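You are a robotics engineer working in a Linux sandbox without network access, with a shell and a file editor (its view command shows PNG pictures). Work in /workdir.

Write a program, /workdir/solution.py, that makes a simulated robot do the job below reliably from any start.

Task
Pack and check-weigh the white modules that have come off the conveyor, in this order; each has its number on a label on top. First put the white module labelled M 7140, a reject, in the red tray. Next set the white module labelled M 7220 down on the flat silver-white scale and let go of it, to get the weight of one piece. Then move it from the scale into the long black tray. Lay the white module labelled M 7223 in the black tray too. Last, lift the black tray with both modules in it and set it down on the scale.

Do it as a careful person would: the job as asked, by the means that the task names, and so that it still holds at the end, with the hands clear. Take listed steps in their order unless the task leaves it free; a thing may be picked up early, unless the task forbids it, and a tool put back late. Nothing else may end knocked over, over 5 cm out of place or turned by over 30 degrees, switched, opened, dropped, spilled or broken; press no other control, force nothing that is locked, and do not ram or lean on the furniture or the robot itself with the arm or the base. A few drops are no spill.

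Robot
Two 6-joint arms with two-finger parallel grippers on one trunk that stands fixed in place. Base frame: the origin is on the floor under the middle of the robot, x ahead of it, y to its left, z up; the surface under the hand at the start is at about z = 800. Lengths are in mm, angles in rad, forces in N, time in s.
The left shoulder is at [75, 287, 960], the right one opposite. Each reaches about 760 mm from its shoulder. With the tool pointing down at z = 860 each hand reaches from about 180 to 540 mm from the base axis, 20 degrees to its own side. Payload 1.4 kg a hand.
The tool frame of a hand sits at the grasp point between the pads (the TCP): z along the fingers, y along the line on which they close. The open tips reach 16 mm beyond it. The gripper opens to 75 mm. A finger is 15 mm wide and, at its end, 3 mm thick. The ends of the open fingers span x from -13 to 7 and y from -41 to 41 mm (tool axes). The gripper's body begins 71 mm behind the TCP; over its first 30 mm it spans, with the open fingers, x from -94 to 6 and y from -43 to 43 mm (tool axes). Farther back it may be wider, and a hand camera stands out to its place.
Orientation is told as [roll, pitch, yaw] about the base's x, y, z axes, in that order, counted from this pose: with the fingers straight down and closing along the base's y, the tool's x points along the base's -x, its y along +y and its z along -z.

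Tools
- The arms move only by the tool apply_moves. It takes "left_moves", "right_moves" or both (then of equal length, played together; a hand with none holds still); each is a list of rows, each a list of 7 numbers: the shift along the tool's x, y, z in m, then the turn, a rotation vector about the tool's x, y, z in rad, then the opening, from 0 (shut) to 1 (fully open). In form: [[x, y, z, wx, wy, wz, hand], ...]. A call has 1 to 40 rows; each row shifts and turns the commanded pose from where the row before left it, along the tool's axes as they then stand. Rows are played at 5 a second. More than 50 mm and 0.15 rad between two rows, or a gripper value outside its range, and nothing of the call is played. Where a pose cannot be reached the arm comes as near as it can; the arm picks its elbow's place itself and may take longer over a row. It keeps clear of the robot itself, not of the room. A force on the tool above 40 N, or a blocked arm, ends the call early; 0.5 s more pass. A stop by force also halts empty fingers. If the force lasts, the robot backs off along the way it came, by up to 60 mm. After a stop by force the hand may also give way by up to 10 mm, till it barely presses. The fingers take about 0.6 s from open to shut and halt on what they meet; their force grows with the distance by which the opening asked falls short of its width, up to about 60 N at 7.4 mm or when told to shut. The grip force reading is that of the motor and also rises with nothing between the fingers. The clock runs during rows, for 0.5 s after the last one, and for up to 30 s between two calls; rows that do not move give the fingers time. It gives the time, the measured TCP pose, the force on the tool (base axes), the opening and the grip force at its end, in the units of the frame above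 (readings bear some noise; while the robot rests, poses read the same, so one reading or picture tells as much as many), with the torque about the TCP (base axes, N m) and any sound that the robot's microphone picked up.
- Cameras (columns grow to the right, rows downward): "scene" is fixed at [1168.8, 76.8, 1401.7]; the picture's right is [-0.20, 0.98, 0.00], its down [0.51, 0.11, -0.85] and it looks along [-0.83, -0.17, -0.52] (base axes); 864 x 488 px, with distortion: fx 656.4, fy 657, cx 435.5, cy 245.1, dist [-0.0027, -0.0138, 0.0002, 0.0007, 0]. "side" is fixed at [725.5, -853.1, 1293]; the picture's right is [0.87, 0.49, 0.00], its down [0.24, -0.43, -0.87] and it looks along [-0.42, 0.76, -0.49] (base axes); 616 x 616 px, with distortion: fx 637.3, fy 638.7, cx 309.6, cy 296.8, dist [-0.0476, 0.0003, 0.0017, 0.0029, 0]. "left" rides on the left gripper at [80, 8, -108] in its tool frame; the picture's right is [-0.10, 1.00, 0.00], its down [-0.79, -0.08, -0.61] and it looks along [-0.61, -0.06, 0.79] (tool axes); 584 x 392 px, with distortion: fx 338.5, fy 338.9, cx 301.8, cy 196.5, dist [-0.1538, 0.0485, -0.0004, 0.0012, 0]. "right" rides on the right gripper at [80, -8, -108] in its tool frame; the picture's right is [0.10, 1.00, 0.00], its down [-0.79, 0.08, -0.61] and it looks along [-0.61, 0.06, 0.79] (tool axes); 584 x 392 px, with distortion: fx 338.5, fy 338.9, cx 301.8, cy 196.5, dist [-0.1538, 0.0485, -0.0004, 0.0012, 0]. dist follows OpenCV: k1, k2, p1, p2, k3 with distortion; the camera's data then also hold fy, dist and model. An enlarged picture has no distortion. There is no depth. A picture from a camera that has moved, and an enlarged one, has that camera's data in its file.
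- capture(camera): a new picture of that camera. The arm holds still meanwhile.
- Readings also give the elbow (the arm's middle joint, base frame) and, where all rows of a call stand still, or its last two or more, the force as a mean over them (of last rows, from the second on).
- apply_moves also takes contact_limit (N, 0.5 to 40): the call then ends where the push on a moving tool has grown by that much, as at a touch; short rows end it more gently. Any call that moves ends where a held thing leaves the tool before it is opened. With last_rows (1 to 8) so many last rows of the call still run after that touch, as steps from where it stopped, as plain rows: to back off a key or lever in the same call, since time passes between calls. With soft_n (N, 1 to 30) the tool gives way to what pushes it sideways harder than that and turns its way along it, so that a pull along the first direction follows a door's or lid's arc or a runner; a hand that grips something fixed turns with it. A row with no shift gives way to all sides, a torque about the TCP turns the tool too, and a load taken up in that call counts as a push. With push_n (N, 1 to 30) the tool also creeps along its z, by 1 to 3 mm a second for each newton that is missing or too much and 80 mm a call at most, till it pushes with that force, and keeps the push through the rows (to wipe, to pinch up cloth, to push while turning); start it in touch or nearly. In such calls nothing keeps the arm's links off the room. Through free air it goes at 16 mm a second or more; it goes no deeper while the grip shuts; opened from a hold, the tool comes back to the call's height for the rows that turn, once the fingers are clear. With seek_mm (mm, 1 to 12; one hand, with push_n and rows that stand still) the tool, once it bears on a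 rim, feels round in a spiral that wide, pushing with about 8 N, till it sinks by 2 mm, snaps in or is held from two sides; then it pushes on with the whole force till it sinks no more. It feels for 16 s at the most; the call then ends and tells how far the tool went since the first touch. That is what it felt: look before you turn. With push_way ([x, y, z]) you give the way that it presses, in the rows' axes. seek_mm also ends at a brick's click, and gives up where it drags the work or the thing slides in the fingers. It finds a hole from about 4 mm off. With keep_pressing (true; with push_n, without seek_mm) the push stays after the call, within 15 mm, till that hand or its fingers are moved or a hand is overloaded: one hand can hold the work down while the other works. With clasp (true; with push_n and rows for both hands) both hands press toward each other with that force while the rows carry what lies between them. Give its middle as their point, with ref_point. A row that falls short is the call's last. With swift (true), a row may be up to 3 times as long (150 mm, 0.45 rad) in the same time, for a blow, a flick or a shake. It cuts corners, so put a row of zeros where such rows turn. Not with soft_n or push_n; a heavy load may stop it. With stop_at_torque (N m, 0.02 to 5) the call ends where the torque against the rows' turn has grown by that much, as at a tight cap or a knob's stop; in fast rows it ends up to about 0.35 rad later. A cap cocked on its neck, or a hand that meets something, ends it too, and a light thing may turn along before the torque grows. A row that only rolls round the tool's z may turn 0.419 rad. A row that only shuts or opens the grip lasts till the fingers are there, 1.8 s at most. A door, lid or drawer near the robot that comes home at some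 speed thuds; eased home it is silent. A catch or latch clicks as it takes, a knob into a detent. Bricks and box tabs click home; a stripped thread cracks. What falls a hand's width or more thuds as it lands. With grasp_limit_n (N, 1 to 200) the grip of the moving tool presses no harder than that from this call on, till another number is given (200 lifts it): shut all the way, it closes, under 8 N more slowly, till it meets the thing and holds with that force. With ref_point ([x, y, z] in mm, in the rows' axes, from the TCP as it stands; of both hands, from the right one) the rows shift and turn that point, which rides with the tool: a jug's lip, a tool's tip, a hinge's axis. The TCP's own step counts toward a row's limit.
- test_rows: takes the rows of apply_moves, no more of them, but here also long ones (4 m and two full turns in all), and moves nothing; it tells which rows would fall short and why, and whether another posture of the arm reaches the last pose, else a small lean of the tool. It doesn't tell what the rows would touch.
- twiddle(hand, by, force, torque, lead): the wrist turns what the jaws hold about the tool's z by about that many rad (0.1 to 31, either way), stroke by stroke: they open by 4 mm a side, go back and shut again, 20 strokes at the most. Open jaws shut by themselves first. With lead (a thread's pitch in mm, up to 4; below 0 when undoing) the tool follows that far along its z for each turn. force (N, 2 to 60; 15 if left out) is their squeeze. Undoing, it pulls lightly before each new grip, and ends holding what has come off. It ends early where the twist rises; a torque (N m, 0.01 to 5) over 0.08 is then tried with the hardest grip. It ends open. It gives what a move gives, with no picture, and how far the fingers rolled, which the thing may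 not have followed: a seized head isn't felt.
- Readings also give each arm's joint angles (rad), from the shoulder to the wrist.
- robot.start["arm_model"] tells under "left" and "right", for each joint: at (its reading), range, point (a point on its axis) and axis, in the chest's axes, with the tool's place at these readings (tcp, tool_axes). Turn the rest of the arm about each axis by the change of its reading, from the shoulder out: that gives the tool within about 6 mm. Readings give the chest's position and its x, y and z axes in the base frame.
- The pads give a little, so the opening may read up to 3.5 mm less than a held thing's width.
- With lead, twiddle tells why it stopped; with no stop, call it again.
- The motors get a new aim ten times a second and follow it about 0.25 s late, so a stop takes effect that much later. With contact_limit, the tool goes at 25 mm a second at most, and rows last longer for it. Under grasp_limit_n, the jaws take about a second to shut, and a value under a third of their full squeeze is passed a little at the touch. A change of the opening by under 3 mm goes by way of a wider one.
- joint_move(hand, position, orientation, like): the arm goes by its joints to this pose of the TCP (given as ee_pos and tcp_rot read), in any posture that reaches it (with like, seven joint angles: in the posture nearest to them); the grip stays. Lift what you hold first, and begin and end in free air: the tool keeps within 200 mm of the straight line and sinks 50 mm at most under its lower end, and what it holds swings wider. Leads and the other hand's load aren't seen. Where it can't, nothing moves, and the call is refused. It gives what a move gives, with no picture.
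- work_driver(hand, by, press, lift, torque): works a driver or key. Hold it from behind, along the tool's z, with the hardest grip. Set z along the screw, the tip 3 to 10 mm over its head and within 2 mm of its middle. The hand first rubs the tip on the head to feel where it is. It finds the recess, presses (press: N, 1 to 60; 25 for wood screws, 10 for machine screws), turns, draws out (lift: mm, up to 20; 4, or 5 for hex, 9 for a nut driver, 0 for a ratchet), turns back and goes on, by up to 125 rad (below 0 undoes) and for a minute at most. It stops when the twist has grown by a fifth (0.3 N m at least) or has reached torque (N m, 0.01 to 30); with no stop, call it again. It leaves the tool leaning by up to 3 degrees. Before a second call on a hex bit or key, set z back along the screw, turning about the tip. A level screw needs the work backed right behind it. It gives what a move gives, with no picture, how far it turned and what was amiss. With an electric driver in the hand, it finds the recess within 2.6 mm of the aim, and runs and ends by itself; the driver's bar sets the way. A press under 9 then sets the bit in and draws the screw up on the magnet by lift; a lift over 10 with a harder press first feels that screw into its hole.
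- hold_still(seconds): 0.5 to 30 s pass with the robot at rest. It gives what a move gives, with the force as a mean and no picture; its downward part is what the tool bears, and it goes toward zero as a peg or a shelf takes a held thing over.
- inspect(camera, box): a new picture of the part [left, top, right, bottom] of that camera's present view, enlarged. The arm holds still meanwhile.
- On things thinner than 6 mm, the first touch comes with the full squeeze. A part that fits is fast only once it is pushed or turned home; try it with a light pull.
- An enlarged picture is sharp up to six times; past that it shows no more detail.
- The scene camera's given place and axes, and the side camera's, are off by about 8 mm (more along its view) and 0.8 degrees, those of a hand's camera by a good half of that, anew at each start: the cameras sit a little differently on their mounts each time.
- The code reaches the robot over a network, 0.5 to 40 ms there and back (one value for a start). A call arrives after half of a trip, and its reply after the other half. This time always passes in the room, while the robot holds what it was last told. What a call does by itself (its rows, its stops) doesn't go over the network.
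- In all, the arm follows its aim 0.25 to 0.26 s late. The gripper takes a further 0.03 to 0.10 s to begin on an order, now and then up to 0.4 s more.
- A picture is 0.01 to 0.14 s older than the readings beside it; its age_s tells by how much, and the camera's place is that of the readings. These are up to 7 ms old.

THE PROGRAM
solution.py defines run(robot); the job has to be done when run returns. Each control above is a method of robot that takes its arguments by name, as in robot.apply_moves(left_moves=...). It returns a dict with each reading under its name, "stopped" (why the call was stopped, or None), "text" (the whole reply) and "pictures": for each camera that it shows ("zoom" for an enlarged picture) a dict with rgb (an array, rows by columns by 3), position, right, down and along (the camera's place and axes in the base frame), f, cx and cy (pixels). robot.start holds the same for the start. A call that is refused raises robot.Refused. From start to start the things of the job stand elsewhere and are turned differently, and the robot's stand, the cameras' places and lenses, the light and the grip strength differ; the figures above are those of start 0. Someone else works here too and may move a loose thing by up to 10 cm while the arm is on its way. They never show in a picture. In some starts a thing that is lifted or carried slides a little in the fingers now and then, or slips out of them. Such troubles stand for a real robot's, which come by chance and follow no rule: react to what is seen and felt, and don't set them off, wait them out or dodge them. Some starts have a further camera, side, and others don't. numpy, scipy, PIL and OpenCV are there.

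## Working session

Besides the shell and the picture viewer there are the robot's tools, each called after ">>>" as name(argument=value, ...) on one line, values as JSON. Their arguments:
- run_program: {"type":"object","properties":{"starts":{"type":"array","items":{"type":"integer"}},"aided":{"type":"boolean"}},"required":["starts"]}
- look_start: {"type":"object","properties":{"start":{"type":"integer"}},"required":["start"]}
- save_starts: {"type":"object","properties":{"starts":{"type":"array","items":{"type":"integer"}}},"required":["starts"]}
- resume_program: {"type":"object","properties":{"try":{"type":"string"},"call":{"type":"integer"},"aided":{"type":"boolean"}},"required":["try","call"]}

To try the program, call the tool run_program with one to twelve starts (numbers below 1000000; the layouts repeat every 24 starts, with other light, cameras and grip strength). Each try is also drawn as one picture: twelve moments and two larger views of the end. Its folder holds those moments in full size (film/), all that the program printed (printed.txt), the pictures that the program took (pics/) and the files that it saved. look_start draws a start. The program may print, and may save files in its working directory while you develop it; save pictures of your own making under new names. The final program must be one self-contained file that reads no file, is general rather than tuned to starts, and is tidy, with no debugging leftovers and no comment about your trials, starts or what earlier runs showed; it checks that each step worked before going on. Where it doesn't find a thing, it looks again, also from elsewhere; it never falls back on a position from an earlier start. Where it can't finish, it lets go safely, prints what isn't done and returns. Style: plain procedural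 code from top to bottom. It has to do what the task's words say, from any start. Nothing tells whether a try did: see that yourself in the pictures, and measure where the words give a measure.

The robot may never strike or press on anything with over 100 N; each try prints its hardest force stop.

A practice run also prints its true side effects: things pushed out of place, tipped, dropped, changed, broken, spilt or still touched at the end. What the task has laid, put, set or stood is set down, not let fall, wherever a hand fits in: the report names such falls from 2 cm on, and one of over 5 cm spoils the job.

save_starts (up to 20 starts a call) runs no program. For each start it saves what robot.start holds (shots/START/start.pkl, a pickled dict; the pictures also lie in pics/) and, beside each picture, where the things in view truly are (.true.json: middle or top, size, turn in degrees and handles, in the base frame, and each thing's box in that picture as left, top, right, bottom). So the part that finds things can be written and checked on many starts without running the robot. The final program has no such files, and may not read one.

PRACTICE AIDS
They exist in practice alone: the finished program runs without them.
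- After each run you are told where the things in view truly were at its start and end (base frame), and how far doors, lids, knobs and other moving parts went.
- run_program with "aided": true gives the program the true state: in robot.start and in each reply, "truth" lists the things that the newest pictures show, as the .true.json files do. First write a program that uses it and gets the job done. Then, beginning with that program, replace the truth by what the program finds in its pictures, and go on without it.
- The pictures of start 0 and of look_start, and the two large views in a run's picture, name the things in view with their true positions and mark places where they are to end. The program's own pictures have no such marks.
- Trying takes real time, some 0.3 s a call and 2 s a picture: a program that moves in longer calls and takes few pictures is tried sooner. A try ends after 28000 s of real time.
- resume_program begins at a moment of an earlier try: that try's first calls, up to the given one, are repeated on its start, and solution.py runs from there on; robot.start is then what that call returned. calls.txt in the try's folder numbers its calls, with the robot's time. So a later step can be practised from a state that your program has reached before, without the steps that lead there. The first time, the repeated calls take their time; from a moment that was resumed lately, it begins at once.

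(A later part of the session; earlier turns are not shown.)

```bash
cd /workdir && cat src/p2_vision.py src/p3_arm.py
```

```text
# ---------------------------------------------------------------- pictures

def make_view(picture):
    """A picture without distortion, with its camera and a mask of the usable pixels."""
    rgb = picture["rgb"]
    height, width = rgb.shape[:2]
    K = np.array([[picture["f"], 0, picture["cx"]],
                  [0, picture.get("fy", picture["f"]), picture["cy"]], [0, 0, 1]])
    usable = np.ones((height, width), np.float32)
    if "dist" in picture:
        pad = int(0.06 * width)
        wider = K + [[0, 0, pad], [0, 0, pad], [0, 0, 0]]
        mx, my = cv2.initUndistortRectifyMap(K, np.array(picture["dist"], float), None, wider,
                                             (width + 2 * pad, height + 2 * pad), cv2.CV_32FC1)
        rgb = cv2.remap(rgb, mx, my, cv2.INTER_CUBIC, borderMode=cv2.BORDER_REPLICATE)
        usable = ((mx > 2) & (mx < width - 3) & (my > 2) & (my < height - 3)).astype(np.float32)
        K = wider
    return dict(rgb=rgb.astype(np.float32), usable=usable, K=K, p=np.array(picture["position"], float),
                R=nearest_rotation([picture["right"], picture["down"], picture["along"]]))


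def project(view, points):
    seen = (np.asarray(points, float) - view["p"]) @ view["R"].T @ view["K"].T
    return seen[..., :2] / np.maximum(seen[..., 2:], 1)


def pixels_per_mm(view, point):
    return view["K"][0, 0] / max((point - view["p"]) @ view["R"][2], 60)


def hide(view, points, margin=5):
    """Mark what lies behind a convex body as not usable."""
    depth = (np.asarray(points) - view["p"]) @ view["R"][2]
    if depth.max() < 20:
        return
    points = points + np.outer(np.maximum(20 - depth, 0), view["R"][2])
    outline = cv2.convexHull(project(view, points).astype(np.int32))
    cv2.fillConvexPoly(view["usable"], outline, 0)
    cv2.polylines(view["usable"], [outline], True, 0, 2 * margin)


def flatten(view, image, R, centre, half, step):
    """The image as seen squarely on a plane: columns along its x, rows along its y."""
    n = np.round(np.array(half) / step).astype(int)
    corner = centre - step * (R[:, :2] @ n) - view["p"]
    H = view["K"] @ view["R"] @ np.c_[R[:, :2] * step, corner]
    return cv2.warpPerspective(image, H, (2 * int(n[0]) + 1, 2 * int(n[1]) + 1),
                               flags=cv2.INTER_LINEAR | cv2.WARP_INVERSE_MAP)


def sample(image, at):
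    at = np.clip(at, -9999, 9999).astype(np.float32)
    return cv2.remap(image, at[..., 0], at[..., 1], cv2.INTER_LINEAR)


def contrast(view, kind):
    """Two channels in which the edges of this kind of thing show; the first one gives their sign."""
    r, g, b = cv2.split(cv2.GaussianBlur(view["rgb"], (0, 0), 0.6) + 20)
    if kind == "red":
        return cv2.merge([np.log(np.maximum((g + b) / (2 * r), 0.55)), 0 * r])
    if kind == "black":
        light = np.maximum(r, g)
        return cv2.merge([np.log(np.maximum(light, 0.5 * np.percentile(light[view["usable"] > 0], 80))), 0 * r])
    if kind == "fingers":
        return cv2.merge([np.log(np.maximum(r, g)), 0 * r])
    return cv2.merge([np.log(r + g + b), 2 * np.log(g / r)])


# ---------------------------------------------------------------- fitting a shape to a picture

def edge_points(view, shape, R, t, fine):
    """Points on the edges in view, their pixels, their normals in the picture and their signs."""
    eye = R.T @ (view["p"] - t)
    sharp = fine and norm(np.subtract(*project(view, np.array([[28, 0, 30], [32, 0, 30]]) @ R.T + t))) > 4
    lines = [(a, b, sign) for a, b, face, sign in shape["lines"] + (shape["fine"] if sharp else [])
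             if np.dot(eye - a, face) > 0.2 * norm(eye - a)]
    hull = shape["hull"]
    if len(hull):
        order = cv2.convexHull(project(view, hull @ R.T + t).astype(np.float32), clockwise=True,
                               returnPoints=False).ravel()
        lines += [(a, b, shape["sign"]) for a, b in zip(hull[order], hull[np.roll(order, -1)])
                  if fine or not shape["fine"] or max(a[2], b[2]) > 5]
    a, b, sign = (np.array(column, float) for column in zip(*lines))
    count = np.round(np.linalg.norm(b - a, axis=1) / shape["gap"]).astype(int)
    line = np.repeat(np.arange(len(a)), count)
    share = (np.arange(len(line)) - np.repeat(np.cumsum(count) - count, count) + 0.5) / count[line]
    points = a[line] + (b - a)[line] * share[:, None]
    pixels = project(view, points @ R.T + t)
    way = project(view, (points + 0.01 * (b - a)[line]) @ R.T + t) - pixels
    way /= np.linalg.norm(way, axis=1)[:, None] + 1e-9
    return points, pixels, np.c_[-way[:, 1], way[:, 0]], sign[line]


def find_edges(view, image, pixels, normals, signs, reach, scale):
    """Offsets and strengths of the edges met along each normal, and which points are in view."""
    blur = max(0.7, reach / 12)
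    steps = np.arange(-reach - 2, reach + 3)
    at = pixels[:, None] + steps[None, :, None] * normals[:, None]
    aside = normals[:, None, ::-1] * [1, -1] * max(1, 0.6 * scale)
    profile = sum(sample(image, at + k * aside) for k in (-1, 0, 1)) / 3
    profile = cv2.GaussianBlur(profile, (2 * int(2 * blur) + 1, 1), blur - 0.3)
    usable = sample(view["usable"], at) > 0.99
    slope = (profile[:, 2:] - profile[:, :-2]) * blur / 1.4
    slope = np.where(signs[:, None] == 0, np.linalg.norm(slope, axis=2), slope[..., 0] * signs[:, None])
    before, here, after = slope[:, :-2], slope[:, 1:-1], slope[:, 2:]
    peak = (here >= before) & (here > after) & (here > 0.004) & usable[:, 4:] & usable[:, :-4]
    offset = steps[2:-2] + 0.5 * (before - after) / np.minimum(before - 2 * here + after, -1e-6)
    seen = usable[:, reach] & usable[:, reach + 4]
    return offset, np.where(peak & seen[:, None], here, 0), seen


def fit(view, image, shape, R, t, prior, widths):
    """Draw a pose onto the edges of the picture, looking ever less far (mm) for them.

    prior is (R, t, spread along and about its axes). The result's "score" is the
    share of the visible edge that was met, "seen" the share of the edge that is visible.
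    """
    prior_R, prior_t, spread = prior
    axes = np.kron(np.eye(2), prior_R)
    stiffness = axes / np.array(spread, float) ** 2 @ axes.T
    for width in widths:
        scale = pixels_per_mm(view, t)
        reach = int(max(3, width * scale + 0.5))
        points, pixels, normals, signs = edge_points(view, shape, R, t, width <= 2)
        offset, slope, seen = find_edges(view, image, pixels, normals, signs, reach, scale)
        if seen.sum() < 12:
            return dict(R=R, t=t, score=0.0, seen=0.0, play=np.linalg.inv(stiffness))
        strength = slope / (slope + shape["firm"])
        moved, rows = np.zeros(len(points)), np.arange(len(points))
        for share in (0.7, 0.5, 0.4, 0.3, 0.25, 0.2):
            miss = offset - moved[:, None]
            closeness = 1 / (1 + (miss / max(0.8, share * reach)) ** 2)
            best = (strength * closeness).argmax(1)
            weight = (strength * closeness ** 2)[rows, best] / max(3, 0.7 * reach) ** 2
            levers = points @ R.T
            local = (levers + t - view["p"]) @ view["R"].T
            depth = np.maximum(local[:, 2:], 1)
            pull = np.c_[normals, -(normals * local[:, :2] / depth).sum(1)] * view["K"][0, 0] / depth @ view["R"]
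            J = np.c_[pull, np.cross(levers, pull)]
            drift = np.r_[t - prior_t, rotvec(R @ prior_R.T)]
            play = np.linalg.inv(J.T @ (J * weight[:, None]) + stiffness)
            step = play @ (J.T @ (weight * miss[rows, best]) - stiffness @ drift)
            t, R = t + step[:3], rot(step[3:]) @ R
            moved = ((project(view, points @ R.T + t) - pixels) * normals).sum(1)
    met = (strength * np.exp(-0.5 * ((offset - moved[:, None]) / max(1.2, 0.7 * scale)) ** 2)).max(1)
    return dict(R=R, t=t, score=float(met[seen].mean()), seen=float(seen.mean()), play=play)


# ---------------------------------------------------------------- searching for a shape

def peaks(scores, yaws, centre, step, count, apart):
    """The best places in a stack of score maps (one for each yaw) as (score, place, yaw)."""
    best, which = scores.max(0), scores.argmax(0)
    middle = (np.array(best.shape[::-1]) - 1) / 2
    found = []
    for _ in range(count):
        _, score, _, (column, row) = cv2.minMaxLoc(best)
        shift = step * (np.array([column, row]) - middle)
        found.append((score, centre + np.r_[shift, 0], yaws[which[row, column]]))
        cv2.circle(best, (column, row), int(apart / step), -9, -1)
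    return found


def search_outline(view, kind, centre, half, yaws, count):
    """Places on a level surface where the outline of a tray or of the scale may be."""
    shape, step = SHAPES[kind], 3.0
    a, b = shape["half"]
    n, pad = np.round(np.array(half) / step).astype(int), int(np.hypot(a, b) / step) + 2
    image = cv2.GaussianBlur(contrast(view, kind), (0, 0), max(0.5, pixels_per_mm(view, centre)))
    ys, xs = np.mgrid[-n[1] - pad:n[1] + pad + 1, -n[0] - pad:n[0] + pad + 1] * step
    layers = []
    for z in (shape["height"] - 2, 2 if shape["sign"] else 12):
        plane = (np.eye(3), centre + z * UP, (n + pad) * step, step)
        level = cv2.GaussianBlur(flatten(view, image, *plane), (0, 0), 1.0)
        usable = cv2.erode(flatten(view, view["usable"], *plane), np.ones((5, 5))) > 0.99
        gx, gy = cv2.Sobel(level, cv2.CV_32F, 1, 0) / 8, cv2.Sobel(level, cv2.CV_32F, 0, 1) / 8
        if shape["sign"]:
            gx, gy = gx[..., :1], gy[..., :1]
        layers.append((gx, gy, np.sqrt((gx ** 2 + gy ** 2).sum(2)) + 1e-6, usable))
    away = np.dstack([xs + centre[0] - view["p"][0], ys + centre[1] - view["p"][1]])
    marks = [(x, y, side) for side, (nx, ny) in enumerate([(1, 0), (0, 1), (-1, 0), (0, -1)])
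             for s in np.arange(12 - (b if nx else a), (b if nx else a) - 8, 9)
             for x, y in [(nx * a + abs(ny) * s, ny * b + abs(nx) * s)]]
    if kind == "scale":
        marks += [(-86 + 9.5 * cos(k * pi / 2), -55 + 9.5 * sin(k * pi / 2), k) for k in range(4)] * 3
        marks += [(x, y, 0) for x in (-98, -74) for y in range(-24, 25, 12)]
    scores = np.zeros((len(yaws), 2 * n[1] + 1, 2 * n[0] + 1), np.float32)
    for score, yaw in zip(scores, yaws):
        evidence = []
        for side in range(4):
            nx, ny = cos(yaw + side * pi / 2), sin(yaw + side * pi / 2)
            maps = []
            for gx, gy, size, usable in layers:
                along = gx * nx + gy * ny
                along = np.maximum(along[..., 0], 0) if shape["sign"] else np.linalg.norm(along, axis=2)
                maps.append(np.where(usable, (along / size) ** 6 * size / (size + 2 * shape["firm"]), 0.2))
            evidence.append(np.where(away @ [nx, ny] > 0, *maps))
        for x, y, side in marks:
            column, row = np.round(turn(yaw)[:2, :2] @ [x, y] / step).astype(int) + pad
            score += evidence[side][row:row + score.shape[0], column:column + score.shape[1]] / len(marks)
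    return peaks(scores, yaws, centre, step, count, 20)


def print_pattern(yaw, step, border):
    """Brightness of a module's lid, and of the darker ground within border of it, with its mask."""
    n = int((60 + border) / step)
    ys, xs = np.mgrid[-3 * n - 1:3 * n + 2, -3 * n - 1:3 * n + 2] * step / 3
    x, y = cos(yaw) * xs + sin(yaw) * ys, cos(yaw) * ys - sin(yaw) * xs
    outside = np.maximum(np.abs(x) - 49, np.abs(y) - 30)
    light = np.where(outside > 0, 0.7, 1.0)
    for x0, x1, y0, y1, darkness in PRINT:
        light[(x > x0) & (x < x1) & (y > y0) & (y < y1)] = 1 - darkness * (0.5 if border > 0 else 1)
    light = cv2.GaussianBlur(np.where(outside < border, light, 0.7 if border > 0 else 1), (0, 0), 2.5)
    return light[1::3, 1::3].astype(np.float32), (outside[1::3, 1::3] < border).astype(np.float32)


def search_lid(view, centre, half, yaws, count, level=np.eye(3), border=-4):
    """Places where a module may stand on a plane through centre, told by its print."""
    step = 2.5 if border > 0 else 2.0
    pad = int((60 + border) / step)
    plane = (level, centre + 30 * level[:, 2], (np.round(np.array(half) / step) + pad) * step, step)
    grey = cv2.GaussianBlur(view["rgb"].mean(2), (0, 0), max(0.3, 0.8 * pixels_per_mm(view, centre)))
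    usable = (flatten(view, view["usable"], *plane) > 0.99).astype(np.float32)
    light = flatten(view, grey, *plane) / 255 * usable
    scores = []
    for yaw in yaws:
        pattern, mask = print_pattern(yaw, step, border)
        pattern = (pattern - np.average(pattern, weights=mask)) * mask
        area, total, squares, ink, overlap = (
            cv2.matchTemplate(image, kernel, cv2.TM_CCORR) for image, kernel in
            [(usable, mask), (light, mask), (light ** 2, mask), (usable, pattern), (light, pattern)])
        mean = total / np.maximum(area, 1)
        variance = np.maximum(squares - total * mean, 0) + mask.sum() * 0.02 ** 2
        scores.append((overlap - ink * mean) / np.sqrt(variance) / norm(pattern))
    return [(score, centre + level @ (place - centre), yaw)
            for score, place, yaw in peaks(np.array(scores), yaws, centre, step, count, 40)]


def likeness(view, kind, R, t):
    """How well the face of a fitted shape looks as that of its kind does, from 0 to 1."""
    a, b = SHAPES[kind]["half"]
    step = 2.0
    plane = (R, t + SHAPES[kind]["height"] * R[:, 2], (a + 24, b + 24), step)
    smooth = cv2.GaussianBlur(view["rgb"], (0, 0), max(0.3, 0.8 * pixels_per_mm(view, t)))
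    face = flatten(view, smooth, *plane) + 1
    usable = flatten(view, view["usable"], *plane) > 0.99
    grey = face.mean(2)
    y, x = (np.indices(grey.shape).T - (np.array(grey.shape) - 1) / 2).T * step
    outside = np.maximum(np.abs(x) - a, np.abs(y) - b)
    inner, around = usable & (outside < -6), usable & (outside > 8)
    if inner.sum() < 100 or around.sum() < 50:
        return 0.0
    if kind == "red":
        return min(1.0, 2 * np.mean(face[inner][:, 0] > 1.4 * face[inner][:, 1]))
    if kind == "black":
        dark = (face.max(2) < 0.65 * np.percentile(grey[around], 70))[inner]
        return min(1.0, 2 * dark.mean())
    if kind == "module":
        ink = np.zeros_like(grey)
        for x0, x1, y0, y1, darkness in PRINT:
            ink[(x > x0) & (x < x1) & (y > y0) & (y < y1)] = darkness
        ink, light = cv2.GaussianBlur(ink, (0, 0), 1.2)[inner], cv2.GaussianBlur(grey, (0, 0), 0.8)[inner]
        match = -np.mean((ink - ink.mean()) * (light - light.mean())) / (ink.std() + 1e-6) / (light.std() + 1)
        white = np.percentile(light, 70) / np.percentile(grey[around], 50)
        return float(np.clip(match / 0.7, 0, 1) * np.clip((white - 0.4) / 0.3, 0, 1))
    pan = inner & (x > -65)
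    rough = np.abs(cv2.Laplacian(cv2.GaussianBlur(np.log(grey), (0, 0), 1), cv2.CV_32F))
    plain = np.mean(rough[pan] < 0.012) * np.mean(grey[pan] > 0.45 * np.median(grey[around])) if pan.any() else 0.5
    spot = np.hypot(x + 86, y + 55)
    button = 0.6
    if usable[spot < 18].all():
        button = np.clip(3 * (1 - np.median(grey[spot < 9]) / np.median(grey[(spot > 12) & (spot < 18)])), 0, 1)
    return float(min(1.0, plain / 0.8) * (0.5 + 0.5 * button))


def read_number(view, R, t):
    """The four digits on a module's label, or None where they are not clear."""
    plane = (R * [1, -1, -1], t + R @ [-12.95, -11.3, 30.3], (12.4, 6), 5.2 / 26)
    if flatten(view, view["usable"], *plane)[12:-12, 8:-8].min() < 0.99:
        return None
    ink = -flatten(view, view["rgb"].mean(2), *plane)
    matches = []
    for strokes in DIGITS:
        points = np.array([[4.6 + 1.85 * int(x), 33.5 - 3 * int(y)] for x, y in strokes.split()])
        drawn = cv2.polylines(np.zeros((164, 104), np.float32), [np.int32(4 * points + 2)], False, 1, 23)
        drawn = cv2.GaussianBlur(drawn, (0, 0), 4 + 10 / pixels_per_mm(view, t))[2::4, 2::4]
        match = cv2.matchTemplate(ink, drawn, cv2.TM_CCOEFF_NORMED)
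        matches.append([cv2.dilate(match, np.ones((3, 3)))[:, 26 * k:26 * k + 21] for k in range(4)])
    matches = np.array(matches).reshape(10, 4, -1)
    best = matches[:, :, matches.max(0).sum(0).argmax()]
    ranked = np.sort(best, axis=0)
    if ranked[-1].min() < 0.72 or (ranked[-1] - ranked[-2]).min() < 0.04:
        return None
    return "".join(map(str, best.argmax(0)))


def rate(view, image, kind, R, t, prior, widths):
    """Fit a shape and give the result a "rating" from 0 to 1."""
    found = fit(view, image, SHAPES[kind], R, t, prior, widths)
    found["rating"] = found["score"] * found["seen"] ** 0.3
    if found["rating"] > 0.1:
        found["rating"] *= likeness(view, kind, found["R"], found["t"])
    return found


def settle(view, kind, starts, spread, count=2):
    """Fits from these poses, best first. The best few are shaken where they have play, to get them off wrong edges."""
    image = contrast(view, kind)
    widths = (7, 4, 2, 1) if kind == "module" else (16, 9, 5, 2.5)
    fits = [(rate(view, image, kind, R, t, (R, t, spread), widths), (R, t, spread)) for R, t in starts]
    fits.sort(key=lambda pair: -pair[0]["rating"])
    results = []
    for best, prior in fits:
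        if count and all(norm(best["t"] - other["t"]) > 5 for other in results):
            count -= 1
            axes = np.kron(np.eye(2), prior[0])
            sizes = np.minimum(2 * np.array(spread), [1.4 * widths[1]] * 3 + [0.05] * 3)
            for k in (4, 3, 2, 0, 1, 4, 2):
                way = axes.T @ best["play"] @ axes[:, k]
                way = axes @ way / max(abs(way[k]) / sizes[k], np.abs(way / sizes).max() / 2)
                tries = [rate(view, image, kind, rot(step[3:]) @ best["R"], best["t"] + step[:3], prior, widths[1:])
                         for step in (way, -way)]
                best = max([best] + tries, key=lambda found: found["rating"])
        results.append(best)
    return sorted(results, key=lambda found: -found["rating"])


# ---------------------------------------------------------------- what the arms can reach

def arm_model(start, hand):
    model = start["arm_model"][hand]
    moving = [k for k, (low, high) in enumerate(model["range"]) if high > low]
    chest, axes = np.array(start["chest position"]), np.array(start["chest axes"]).T
    at, limits, points, ways = (np.array(model[key], float)[moving] for key in ("at", "range", "point", "axis"))
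    limits += [0.1, -0.1]
    limits[2, 1] = min(limits[2, 1], 2.5)  # the elbow stays a little bent
    ways = ways @ axes.T / np.linalg.norm(ways, axis=1)[:, None]
    return dict(at=at, limits=limits, points=chest + points @ axes.T, ways=ways,
                tool=(chest + axes @ model["tcp"], axes @ nearest_rotation(model["tool_axes"]).T))


def reaches(arm, tool):
    """Whether there are joint angles within the limits that give this pose."""
    p, R = tool
    bearing = atan2(*(p - arm["points"][0])[1::-1])
    roll = wrap(yaw_of(R @ DOWN) - bearing)
    q = np.array([bearing * arm["ways"][0, 2], 0.9, 1.7, 0.8, pi / 2, roll * np.sign(arm["ways"][5, 2])])
    for _ in range(16):
        q = np.clip(q, *arm["limits"].T)
        frame, points, ways = (np.zeros(3), np.eye(3)), [], []
        for point, way, angle in zip(arm["points"], arm["ways"], q - arm["at"]):
            points.append(frame[0] + frame[1] @ point)
            ways.append(frame[1] @ way)
            S = rot(way * angle)
            frame = combine(frame, (point - S @ point, S))
        place, axes = combine(frame, arm["tool"])
        miss = np.r_[p - place, 200 * rotvec(R @ axes.T)]
        if norm(miss) < 1:
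            return True
        J = np.c_[np.cross(ways, place - np.array(points)), 200 * np.array(ways)]
        step = np.linalg.solve(J @ J.T + 100 * np.eye(6), J @ miss)
        q = q + step * min(1, 0.5 / np.abs(step).max())
    return False


def can_reach(job, hand, *tools):
    return all(reaches(job.arms[hand], tool) for tool in tools)


# ---------------------------------------------------------------- moving the arms

def pose(job, hand):
    """The pose of a hand, its axes set right by the level thing that its camera saw last."""
    return np.array(job.reading[hand + "_ee_pos"]), job.level[hand] @ tool_rot(*job.reading[hand + "_tcp_rot"])


def play(job, hand, rows):
    for first in range(0, len(rows), 40):
        moves = [[float(value) for value in row] + [job.opening[hand]] for row in rows[first:first + 40]]
        job.reading = job.robot.apply_moves(**{hand + "_moves": moves})
        if job.reading["stopped"]:
            raise Setback(job.reading["stopped"])


def set_fingers(job, hand, opening):
    job.opening[hand] = opening
    play(job, hand, [np.zeros(6)] * 4)
    return job.reading[hand + "_grip_width"]


def go(job, hand, *goals, pace=30):
    """Move through these poses, gently, by at most pace mm a row. The wrist never turns past the rear."""
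    p, R = pose(job, hand)
    rows = []
    for goal in goals:
        start, shift = p, goal[0] - p
        yaw, last_yaw = yaw_of(R @ DOWN), yaw_of(goal[1] @ DOWN)
        lean = turn(-yaw) @ R
        change = rotvec(lean.T @ turn(-last_yaw) @ goal[1])
        count = int(pi / 2 * max(norm(shift), 300 * (abs(last_yaw - yaw) + norm(change))) / pace) + 1
        for share in (1 - np.cos(np.arange(1, count + 1) * pi / count)) / 2:
            q, S = start + share * shift, turn(yaw + share * (last_yaw - yaw)) @ lean @ rot(share * change)
            rows.append(np.r_[R.T @ job.level[hand] @ (q - p) / 1000, rotvec(R.T @ S)])
            p, R = q, S
    play(job, hand, rows)


def arrive(job, hand, goal, within=4, pace=30):
    """Go to a pose in free air and make up for what the soft joints leave undone."""
    for _ in range(4):
        p, R = pose(job, hand)
        if max(norm(goal[0] - p), 130 * norm(rotvec(R.T @ goal[1]))) < within:
            break
        go(job, hand, goal, pace=pace)


def travel(job, hand, goal):
    """Take the empty hand to a pose, above everything on the table."""
    p, R = here = pose(job, hand)
    way = []
    if norm(goal[0] - p) > 60 or norm(rotvec(R.T @ goal[1])) > 0.3:
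        way = [backed(tool, (TABLE + 125 - tool[0][2]) / -tool[1][2, 2])
               for tool in (here, goal) if tool[0][2] < TABLE + 115]
    go(job, hand, *way, goal)
    arrive(job, hand, goal, within=8)


def park(job, hand):
    rest = np.array([260, 380 if hand == "left" else -380, TABLE + 220]), DOWN
    if norm(pose(job, hand)[0] - rest[0]) > 30:
        travel(job, hand, rest)


def take_turn(job, hand):
    """One arm works at a time; the other one waits at its side."""
    if job.hand != hand:
        park(job, job.hand)
        job.hand = hand


def touch_down(job, hand, goal, beyond):
    """Lower the hand till something bears it, and tell how far above the goal that was."""
    go(job, hand, raised(goal, 6), pace=8)
    short = 0
    while short < 6 and pose(job, hand)[0][2] > goal[0][2] - beyond:
        before = pose(job, hand)
        go(job, hand, raised(before, -4), pace=4)
        short = max(0, short + 3.2 - (before[0][2] - pose(job, hand)[0][2]))
    height = pose(job, hand)[0][2] - goal[0][2]
    go(job, hand, raised(pose(job, hand), short), pace=8)
    return height
```

```bash
cd /workdir && cat src/p4_look.py src/p5_plan.py
```

```text
# ---------------------------------------------------------------- the cameras

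def camera_mount(start, hand):
    """The axes and place of a hand's camera in the tool frame, set right by the fingers it shows."""
    view = make_view(start["pictures"][hand])
    R = tool_rot(*start[hand + "_tcp_rot"])
    view["R"], view["p"] = view["R"] @ R, R.T @ (view["p"] - start[hand + "_ee_pos"])
    outlines = [finger_outline(side, start[hand + "_grip_width"]) for side in (1, -1)]
    shape = dict(hull=[], fine=[], gap=2, firm=0.03,
                 lines=[(a, b, (1, 0, 0), 1) for points in outlines for a, b in zip(points, points[1:])])
    image, prior = contrast(view, "fingers"), (np.eye(3), np.zeros(3), [8, 8, 8, 1e-4, 1e-4, 1e-4])
    fits = [fit(view, image, shape, np.eye(3), np.array([x, y, z], float), prior, (5, 2, 1, 1))
            for x in (-8, 0, 8) for y in (-3, 3) for z in (-10, 0, 10)]
    best = max(fits, key=lambda found: found["score"])
    return view["R"], view["p"] - (best["t"] if best["score"] > 0.4 else 0)


def take_view(job, camera, box=None):
    """A new view; in that of a hand's camera the gripper is masked."""
    reply = job.robot.inspect(camera=camera, box=box) if box else job.robot.capture(camera=camera)
    view = make_view(reply["pictures"]["zoom" if box else camera])
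    if camera in HANDS:
        p, R = pose(job, camera)
        axes, place = job.mounts[camera]
        if box:
            axes = view["R"] @ tool_rot(*job.reading[camera + "_tcp_rot"])
        view["R"], view["p"] = axes @ R.T, p + R @ place
        opening = job.reading[camera + "_grip_width"]
        parts = [[(x, y, z) for x in (-90, 5) for y in (-46, 46) for z in (-54, -75)]]
        for side in (1, -1):
            root = [(x, side * (opening / 2 + y), -58) for x in (-50, 0) for y in (0, 16)]
            parts.append(np.r_[finger_outline(side, opening), root])
        for part in parts:
            hide(view, np.array(part) @ R.T + p, 4)
    return view


def search(view, kind, centre, half, yaws, heights, count):
    """Poses from which a fit is worth starting, on level planes at these heights above centre."""
    places = [hit for height in heights for hit in (
        search_lid(view, centre + height * UP, half, yaws, count) if kind == "module"
        else search_outline(view, kind, centre + height * UP, half, yaws, count))]
    return [(turn(yaw), place) for _, place, yaw in places]


def all_yaws(kind):
    return np.arange(0, SHAPES[kind]["period"], radians({"module": 10, "black": 4}.get(kind, 6)))


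# ---------------------------------------------------------------- finding things from afar

def remember(job, name, frame):
    """Keep the pose of a thing; what is packed in the black tray goes along with it."""
    if name == "black" and name in job.things:
        if abs(yaw_of(job.things[name][1].T @ frame[1])) > pi / 2:
            frame = frame[0], frame[1] @ turn(pi)
        for label, local in job.packed.items():
            job.things[label] = combine(frame, local)
    job.things[name] = frame
    return frame


def close_up(job, camera, view, kind, t):
    """An enlarged view of the thing that seems to be at t, or None if that is out of sight."""
    pad = int(0.06 * view["rgb"].shape[1] / 1.12)
    size = np.array(view["rgb"].shape[1::-1]) - 2 * pad
    middle = project(view, t + 15 * UP) - pad
    half = (np.hypot(*SHAPES[kind]["half"]) + 35) * pixels_per_mm(view, t) * np.array([1, 0.85])
    low, high = np.maximum(middle - half, 0), np.minimum(middle + half, size)
    if (high - low < half).any():
        return None
    return take_view(job, camera, [int(value) for value in np.r_[low, high]])


def spot(job, camera, names):
    """Look over the whole table with one camera; notes and gives those of the things that it shows."""
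    view, spotted = take_view(job, camera), set()
    centre, half = np.array([520, 0, TABLE]), (250, 620)
    spread = [20, 20, 10, 0.05, 0.05, 0.3] if camera in HANDS else [20, 20, 8, 0.015, 0.015, 0.3]
    for kind in sorted({kind_of(name) for name in names}):
        if kind == "module":
            hits = search_lid(view, centre, half, all_yaws(kind), 14, border=7)
        else:
            hits = search_outline(view, kind, centre, half, all_yaws(kind), 6)
        flips = (0, pi) if SHAPES[kind]["period"] > pi else (0,)
        starts = [(turn(yaw + flip), place) for _, place, yaw in hits for flip in flips]
        tried, best = [], 0.4
        for rough in settle(view, kind, starts, spread, 0):
            if len(tried) == (6 if kind == "module" else 3) or rough["rating"] < 0.4 * best - 0.1:
                break
            if any(norm(rough["t"] - t) < 50 for t in tried) or (kind != "module" and rough["rating"] < best - 0.2):
                continue
            tried.append(rough["t"])
            close = close_up(job, camera, view, kind, rough["t"])
            if close is None:
                continue
            starts = [(rough["R"], rough["t"])] + search(close, kind, rough["t"], (24, 24), all_yaws(kind), [0], 2)
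            found = settle(close, kind, starts, spread)[0]
            name = read_number(close, found["R"], found["t"]) if kind == "module" else kind
            ray = found["t"] - close["p"]
            place = close["p"] + ray * (TABLE - close["p"][2]) / ray[2]
            if name in names and place[0] < 720 and (kind == "module" or found["rating"] > best):
                remember(job, name, (place, turn(yaw_of(found["R"]))))
                spotted.add(name)
                best = best if kind == "module" else found["rating"]
            if all(name in spotted for name in names if kind_of(name) == "module") and kind == "module":
                break
    return spotted


def find(job, names, attempt=0):
    """Find things wherever they are: with the fixed cameras, and with the hands' from several places."""
    outlooks = [(camera, None) for camera in ("scene", "side") if camera in job.robot.start["pictures"]]
    outlooks += [("left" if y > 0 else "right", np.array([x, y, TABLE + 220]))
                 for x, y in ((340, 150), (340, -150), (340, 380), (340, -380), (450, 60), (450, -300))]
    missing = set(names)
    for camera, place in outlooks[attempt:] + outlooks[:attempt]:
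        if place is None:
            park(job, job.hand)
        else:
            take_turn(job, camera)
            travel(job, camera, (place, DOWN))
        missing -= spot(job, camera, missing)
        if not missing:
            return
    raise Setback("cannot find " + ", ".join(sorted(map(title, missing))))


# ---------------------------------------------------------------- measuring things from close by

def note(job, hand, name, found, levels=True):
    """Keep a fitted pose. A thing that stands level shows how the hand truly leans."""
    p = pose(job, hand)[0]
    level = np.eye(3)
    if levels and tilt_of(job.level[hand].T @ found["R"]) < radians(8):
        level = turn(yaw_of(found["R"])) @ found["R"].T
    job.level[hand] = level @ job.level[hand]
    return remember(job, name, (p + level @ (found["t"] - p), level @ found["R"]))


def sight_module(job, view, label, known):
    """The fit of a module in or about its last place, or None. Unless it is known, its label must read right."""
    t, R = job.things[label]
    spread = [25, 25, 15, 0.1, 0.1, 0.3]
    unread = None
    for stage in range(3):
        if stage == 0:
            starts = [(R, t)] + search(view, "module", t, (30, 30), yaw_of(R) + np.radians([-8, 0, 8]), (-8, 8), 1)
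        elif stage == 1:
            starts = search(view, "module", t, (140, 140), all_yaws("module"), (-20, -10, 0, 10, 20), 3)
        else:
            slants = [rot([0.26 * cos(w), 0.26 * sin(w), 0]) for w in np.arange(6) * pi / 3]
            starts = [(slant @ turn(yaw), place) for slant in slants for height in (0, 15) for _, place, yaw
                      in search_lid(view, t + height * UP, (120, 120), all_yaws("module"), 2, slant)]
        for found in settle(view, "module", starts, spread, 3):
            if found["rating"] < 0.35:
                break
            number = read_number(view, found["R"], found["t"])
            if number == label:
                return found
            if number is None and unread is None and found["rating"] > 0.5 and norm(found["t"] - t) < 30:
                unread = found
        if unread and known:
            return unread
    return None


def sight_place(view, kind, frame, spread, reach):
    """The fit of a tray or the scale within reach mm of where it was, or None."""
    t, R = frame
    starts = [(R, t)]
    if reach:
        yaws = yaw_of(R) + np.radians(np.arange(-32, 33, 4))
        starts += search(view, kind, t, (reach, reach), yaws, (-12, 0, 12) if spread[2] > 5 else (0,), 3)
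    fits = settle(view, kind, starts, spread)
    found = max(fits, key=lambda found: found["rating"] - 0.0006 * norm(found["t"] - t))
    return found if found["rating"] > 0.3 else None


def vantage(job, hand, tool, name):
    """Draw a pose back so far that the near edge of the thing comes into the hand's picture."""
    p, R = tool
    eye, ray = p + R @ job.mounts[hand][1], R @ [-sin(0.26), 0, cos(0.26)]
    ahead = np.cross(R[:, 1], UP) / norm(R[:2, 1])
    top_of_picture = eye + ray * (job.things[name][0][2] - eye[2]) / ray[2]
    return p + ahead * min(0, ((body(name, job.things[name]) - top_of_picture) @ ahead).min()), R


def lose(job, name):
    """Look for a thing that is not where it was, each time from elsewhere, and begin anew."""
    job.searches[name] = job.searches.get(name, -1) + 1
    find(job, [name], job.searches[name])
    raise Setback(f"{title(name)} was not where it had been")


def outlook(job, name, hands, tool):
    """A hand and a pose from which it sees a tray or the scale, turned like tool if that can be."""
    t, R = job.things[name]
    for hand in hands:
        bearing = atan2(*(t - job.arms[hand]["points"][0])[1::-1])
        facing = bearing + wrap(yaw_of(R) + pi / 2 - bearing, pi if name == "black" else pi / 2)
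        tools = [tool] if tool else []
        for p, S in tools + [(t, tool_rot(0, -radians(lean), facing)) for lean in range(0, 50, 8)]:
            place = vantage(job, hand, (np.r_[p[:2], TABLE + 130], S), name)
            if can_reach(job, hand, place):
                return hand, place
    raise Setback(f"{title(name)} is out of reach")


def examine(job, name, first=None, tool=None):
    """Measure a tray or the scale with an empty hand."""
    for _ in range(4):
        before = job.things[name]
        hands = sorted(HANDS, key=lambda hand: (hand != first, norm(before[0] - job.arms[hand]["points"][0])))
        hand, place = outlook(job, name, hands, tool)
        take_turn(job, hand)
        travel(job, hand, place)
        found = sight_place(take_view(job, hand), name, before, [25, 25, 12, 0.06, 0.06, 0.2], 130)
        if found is None:
            lose(job, name)
        moved = note(job, hand, name, found)[0] - before[0]
        if norm(moved[:2]) < 30:
            return
        tool = tool and (tool[0] + moved, tool[1])
    raise Setback(f"{title(name)} keeps moving")


def lies_on(module, place, name):
    """Whether a module lies flat within the floor of a tray or the pan of the scale."""
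    _, middle, a, b = FLOORS[name]
    (x, y, _), R = relative(place, module)
    return abs(x - middle) < a - 22 and abs(y) < b - 22 and tilt_of(R) < radians(7)


# ---------------------------------------------------------------- choosing a hand and a grasp

def berths(job, label, name):
    """The poses, in its own frame, that a tray or the scale has for a module, each with a cost."""
    height, middle = FLOORS[name][:2]
    if name == "red":
        return [((np.array([0, 0, height]), turn(k * pi / 2)), 0) for k in range(4)]
    if name == "scale":
        return [((np.array([middle, 0, height]), turn(k * pi)), 0) for k in range(2)]
    # The modules lie across the black tray, near its ends, with room for a finger between them.
    taken = [local[0][0] for other, local in job.packed.items() if other != label]
    if taken:
        slots = [(np.clip(taken[0] - np.copysign(150, taken[0]), -95, 95), 0)]
    else:
        side = np.copysign(1, relative(job.things[name], job.things[label])[0][0])
        slots = [(75 * side, 0), (55 * side, 15), (-75 * side, 60)]
    return [((np.array([x, 0, height]), turn(k * pi / 2)), cost) for x, cost in slots for k in (1, -1)]


def plan_move(job, module, place, goals):
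    """The hand, the grasp (in the module's frame) and the goal (in place) that strain least, or None."""
    options = []
    for hand, flip, (berth, cost) in product(HANDS, (0, pi), goals):
        shoulder, ends = job.arms[hand]["points"][0], (module, combine(place, berth))
        rolls = [abs(wrap(yaw_of(R) + flip - atan2(*(t - shoulder)[1::-1]))) for t, R in ends]
        cost += 8 * rolls[0] + 14 * rolls[1] + max(norm(t - shoulder) for t, _ in ends) / 20
        for lean, back in product(range(-10, 46, 5), (0, 16, 30)):
            strain = max(lean, -2 * lean) + 0.1 * max(0, lean - 25) ** 2 + 0.02 * back ** 2
            grasp = turn(flip) @ [-back, 0, 22], tool_rot(0, -radians(lean), flip)
            if max(rolls) < 2.1:
                options.append((cost + strain, hand, grasp, berth))
    for _, hand, grasp, berth in sorted(options, key=lambda option: option[0]):
        put, take = combine(combine(place, berth), grasp), combine(module, grasp)
        if can_reach(job, hand, put, take, raised(put, 50), raised(take, 50), backed(take, 90), backed(put, 90)):
            return hand, grasp, berth
    return None


def is_free(job, name, frame, gap):
    """Whether a thing could stand there on the table, clear of its edge and of the other things."""
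    def footprint(other, where, margin):
        size = 2.0 * (np.array(SHAPES[kind_of(other)]["half"]) + margin)
        return tuple(where[0][:2]), tuple(size), np.degrees(yaw_of(where[1]))

    others = [other for other in job.things if other != name and not (name == "black" and other in job.packed)]
    return body(name, frame)[:, 0].min() > job.front and not any(cv2.rotatedRectangleIntersection(
        footprint(name, frame, gap), footprint(other, job.things[other], 0))[0] for other in others)


def plan_halfway(job, label, name):
    """A move to a free place in the row of modules from where the module can go on to its goal, or None."""
    place = job.things[name]
    stops = [(np.array([job.front + x, y, TABLE]), turn(atan2(place[0][1] - y, 300)))
             for x in (70, 110) for y in np.arange(*job.row, 30)]
    for stop in sorted(stops, key=lambda stop: norm(stop[0] - (place[0] + job.things[label][0]) / 2)):
        if is_free(job, label, stop, 20) and plan_move(job, stop, place, berths(job, label, name)):
            plan = plan_move(job, job.things[label], stop, [((np.zeros(3), turn(k * pi)), 0) for k in (0, 1)])
            if plan:
                return plan, stop
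    raise Setback(f"no hand can take {title(label)} to {title(name)}")


def gap_in_tray(job):
    """The place along the black tray that is between the modules and near the middle of the load."""
    return float(np.clip(0.8 * np.mean([local[0][0] for local in job.packed.values()]), -40, 40))


def plan_carry(job, tray, most):
    """The hand, the pinch on the near rim (in the tray's frame) and the tray's goal (in the scale's), or None."""
    side = np.copysign(1, invert(tray)[0][1])
    berth = np.array([FLOORS["scale"][1], 0, FLOORS["scale"][0]]), turn(side * pi / 2)
    for lean, hand, flip in product([10, 0] + list(range(15, most + 1, 5)), HANDS, (0, pi)):
        # The fingers point a little into the tray, which makes up for its sag.
        pinch = (np.array([gap_in_tray(job), side * 64.5, 22]),
                 rot([-side * radians(7), 0, 0]) @ tool_rot(0, -radians(lean), flip))
        take, put = combine(tray, pinch), combine(combine(job.things["scale"], berth), pinch)
        if can_reach(job, hand, take, put, raised(take, 55), raised(put, 35), backed(take, 90), backed(put, 70)):
            return hand, pinch, berth
    return None
```

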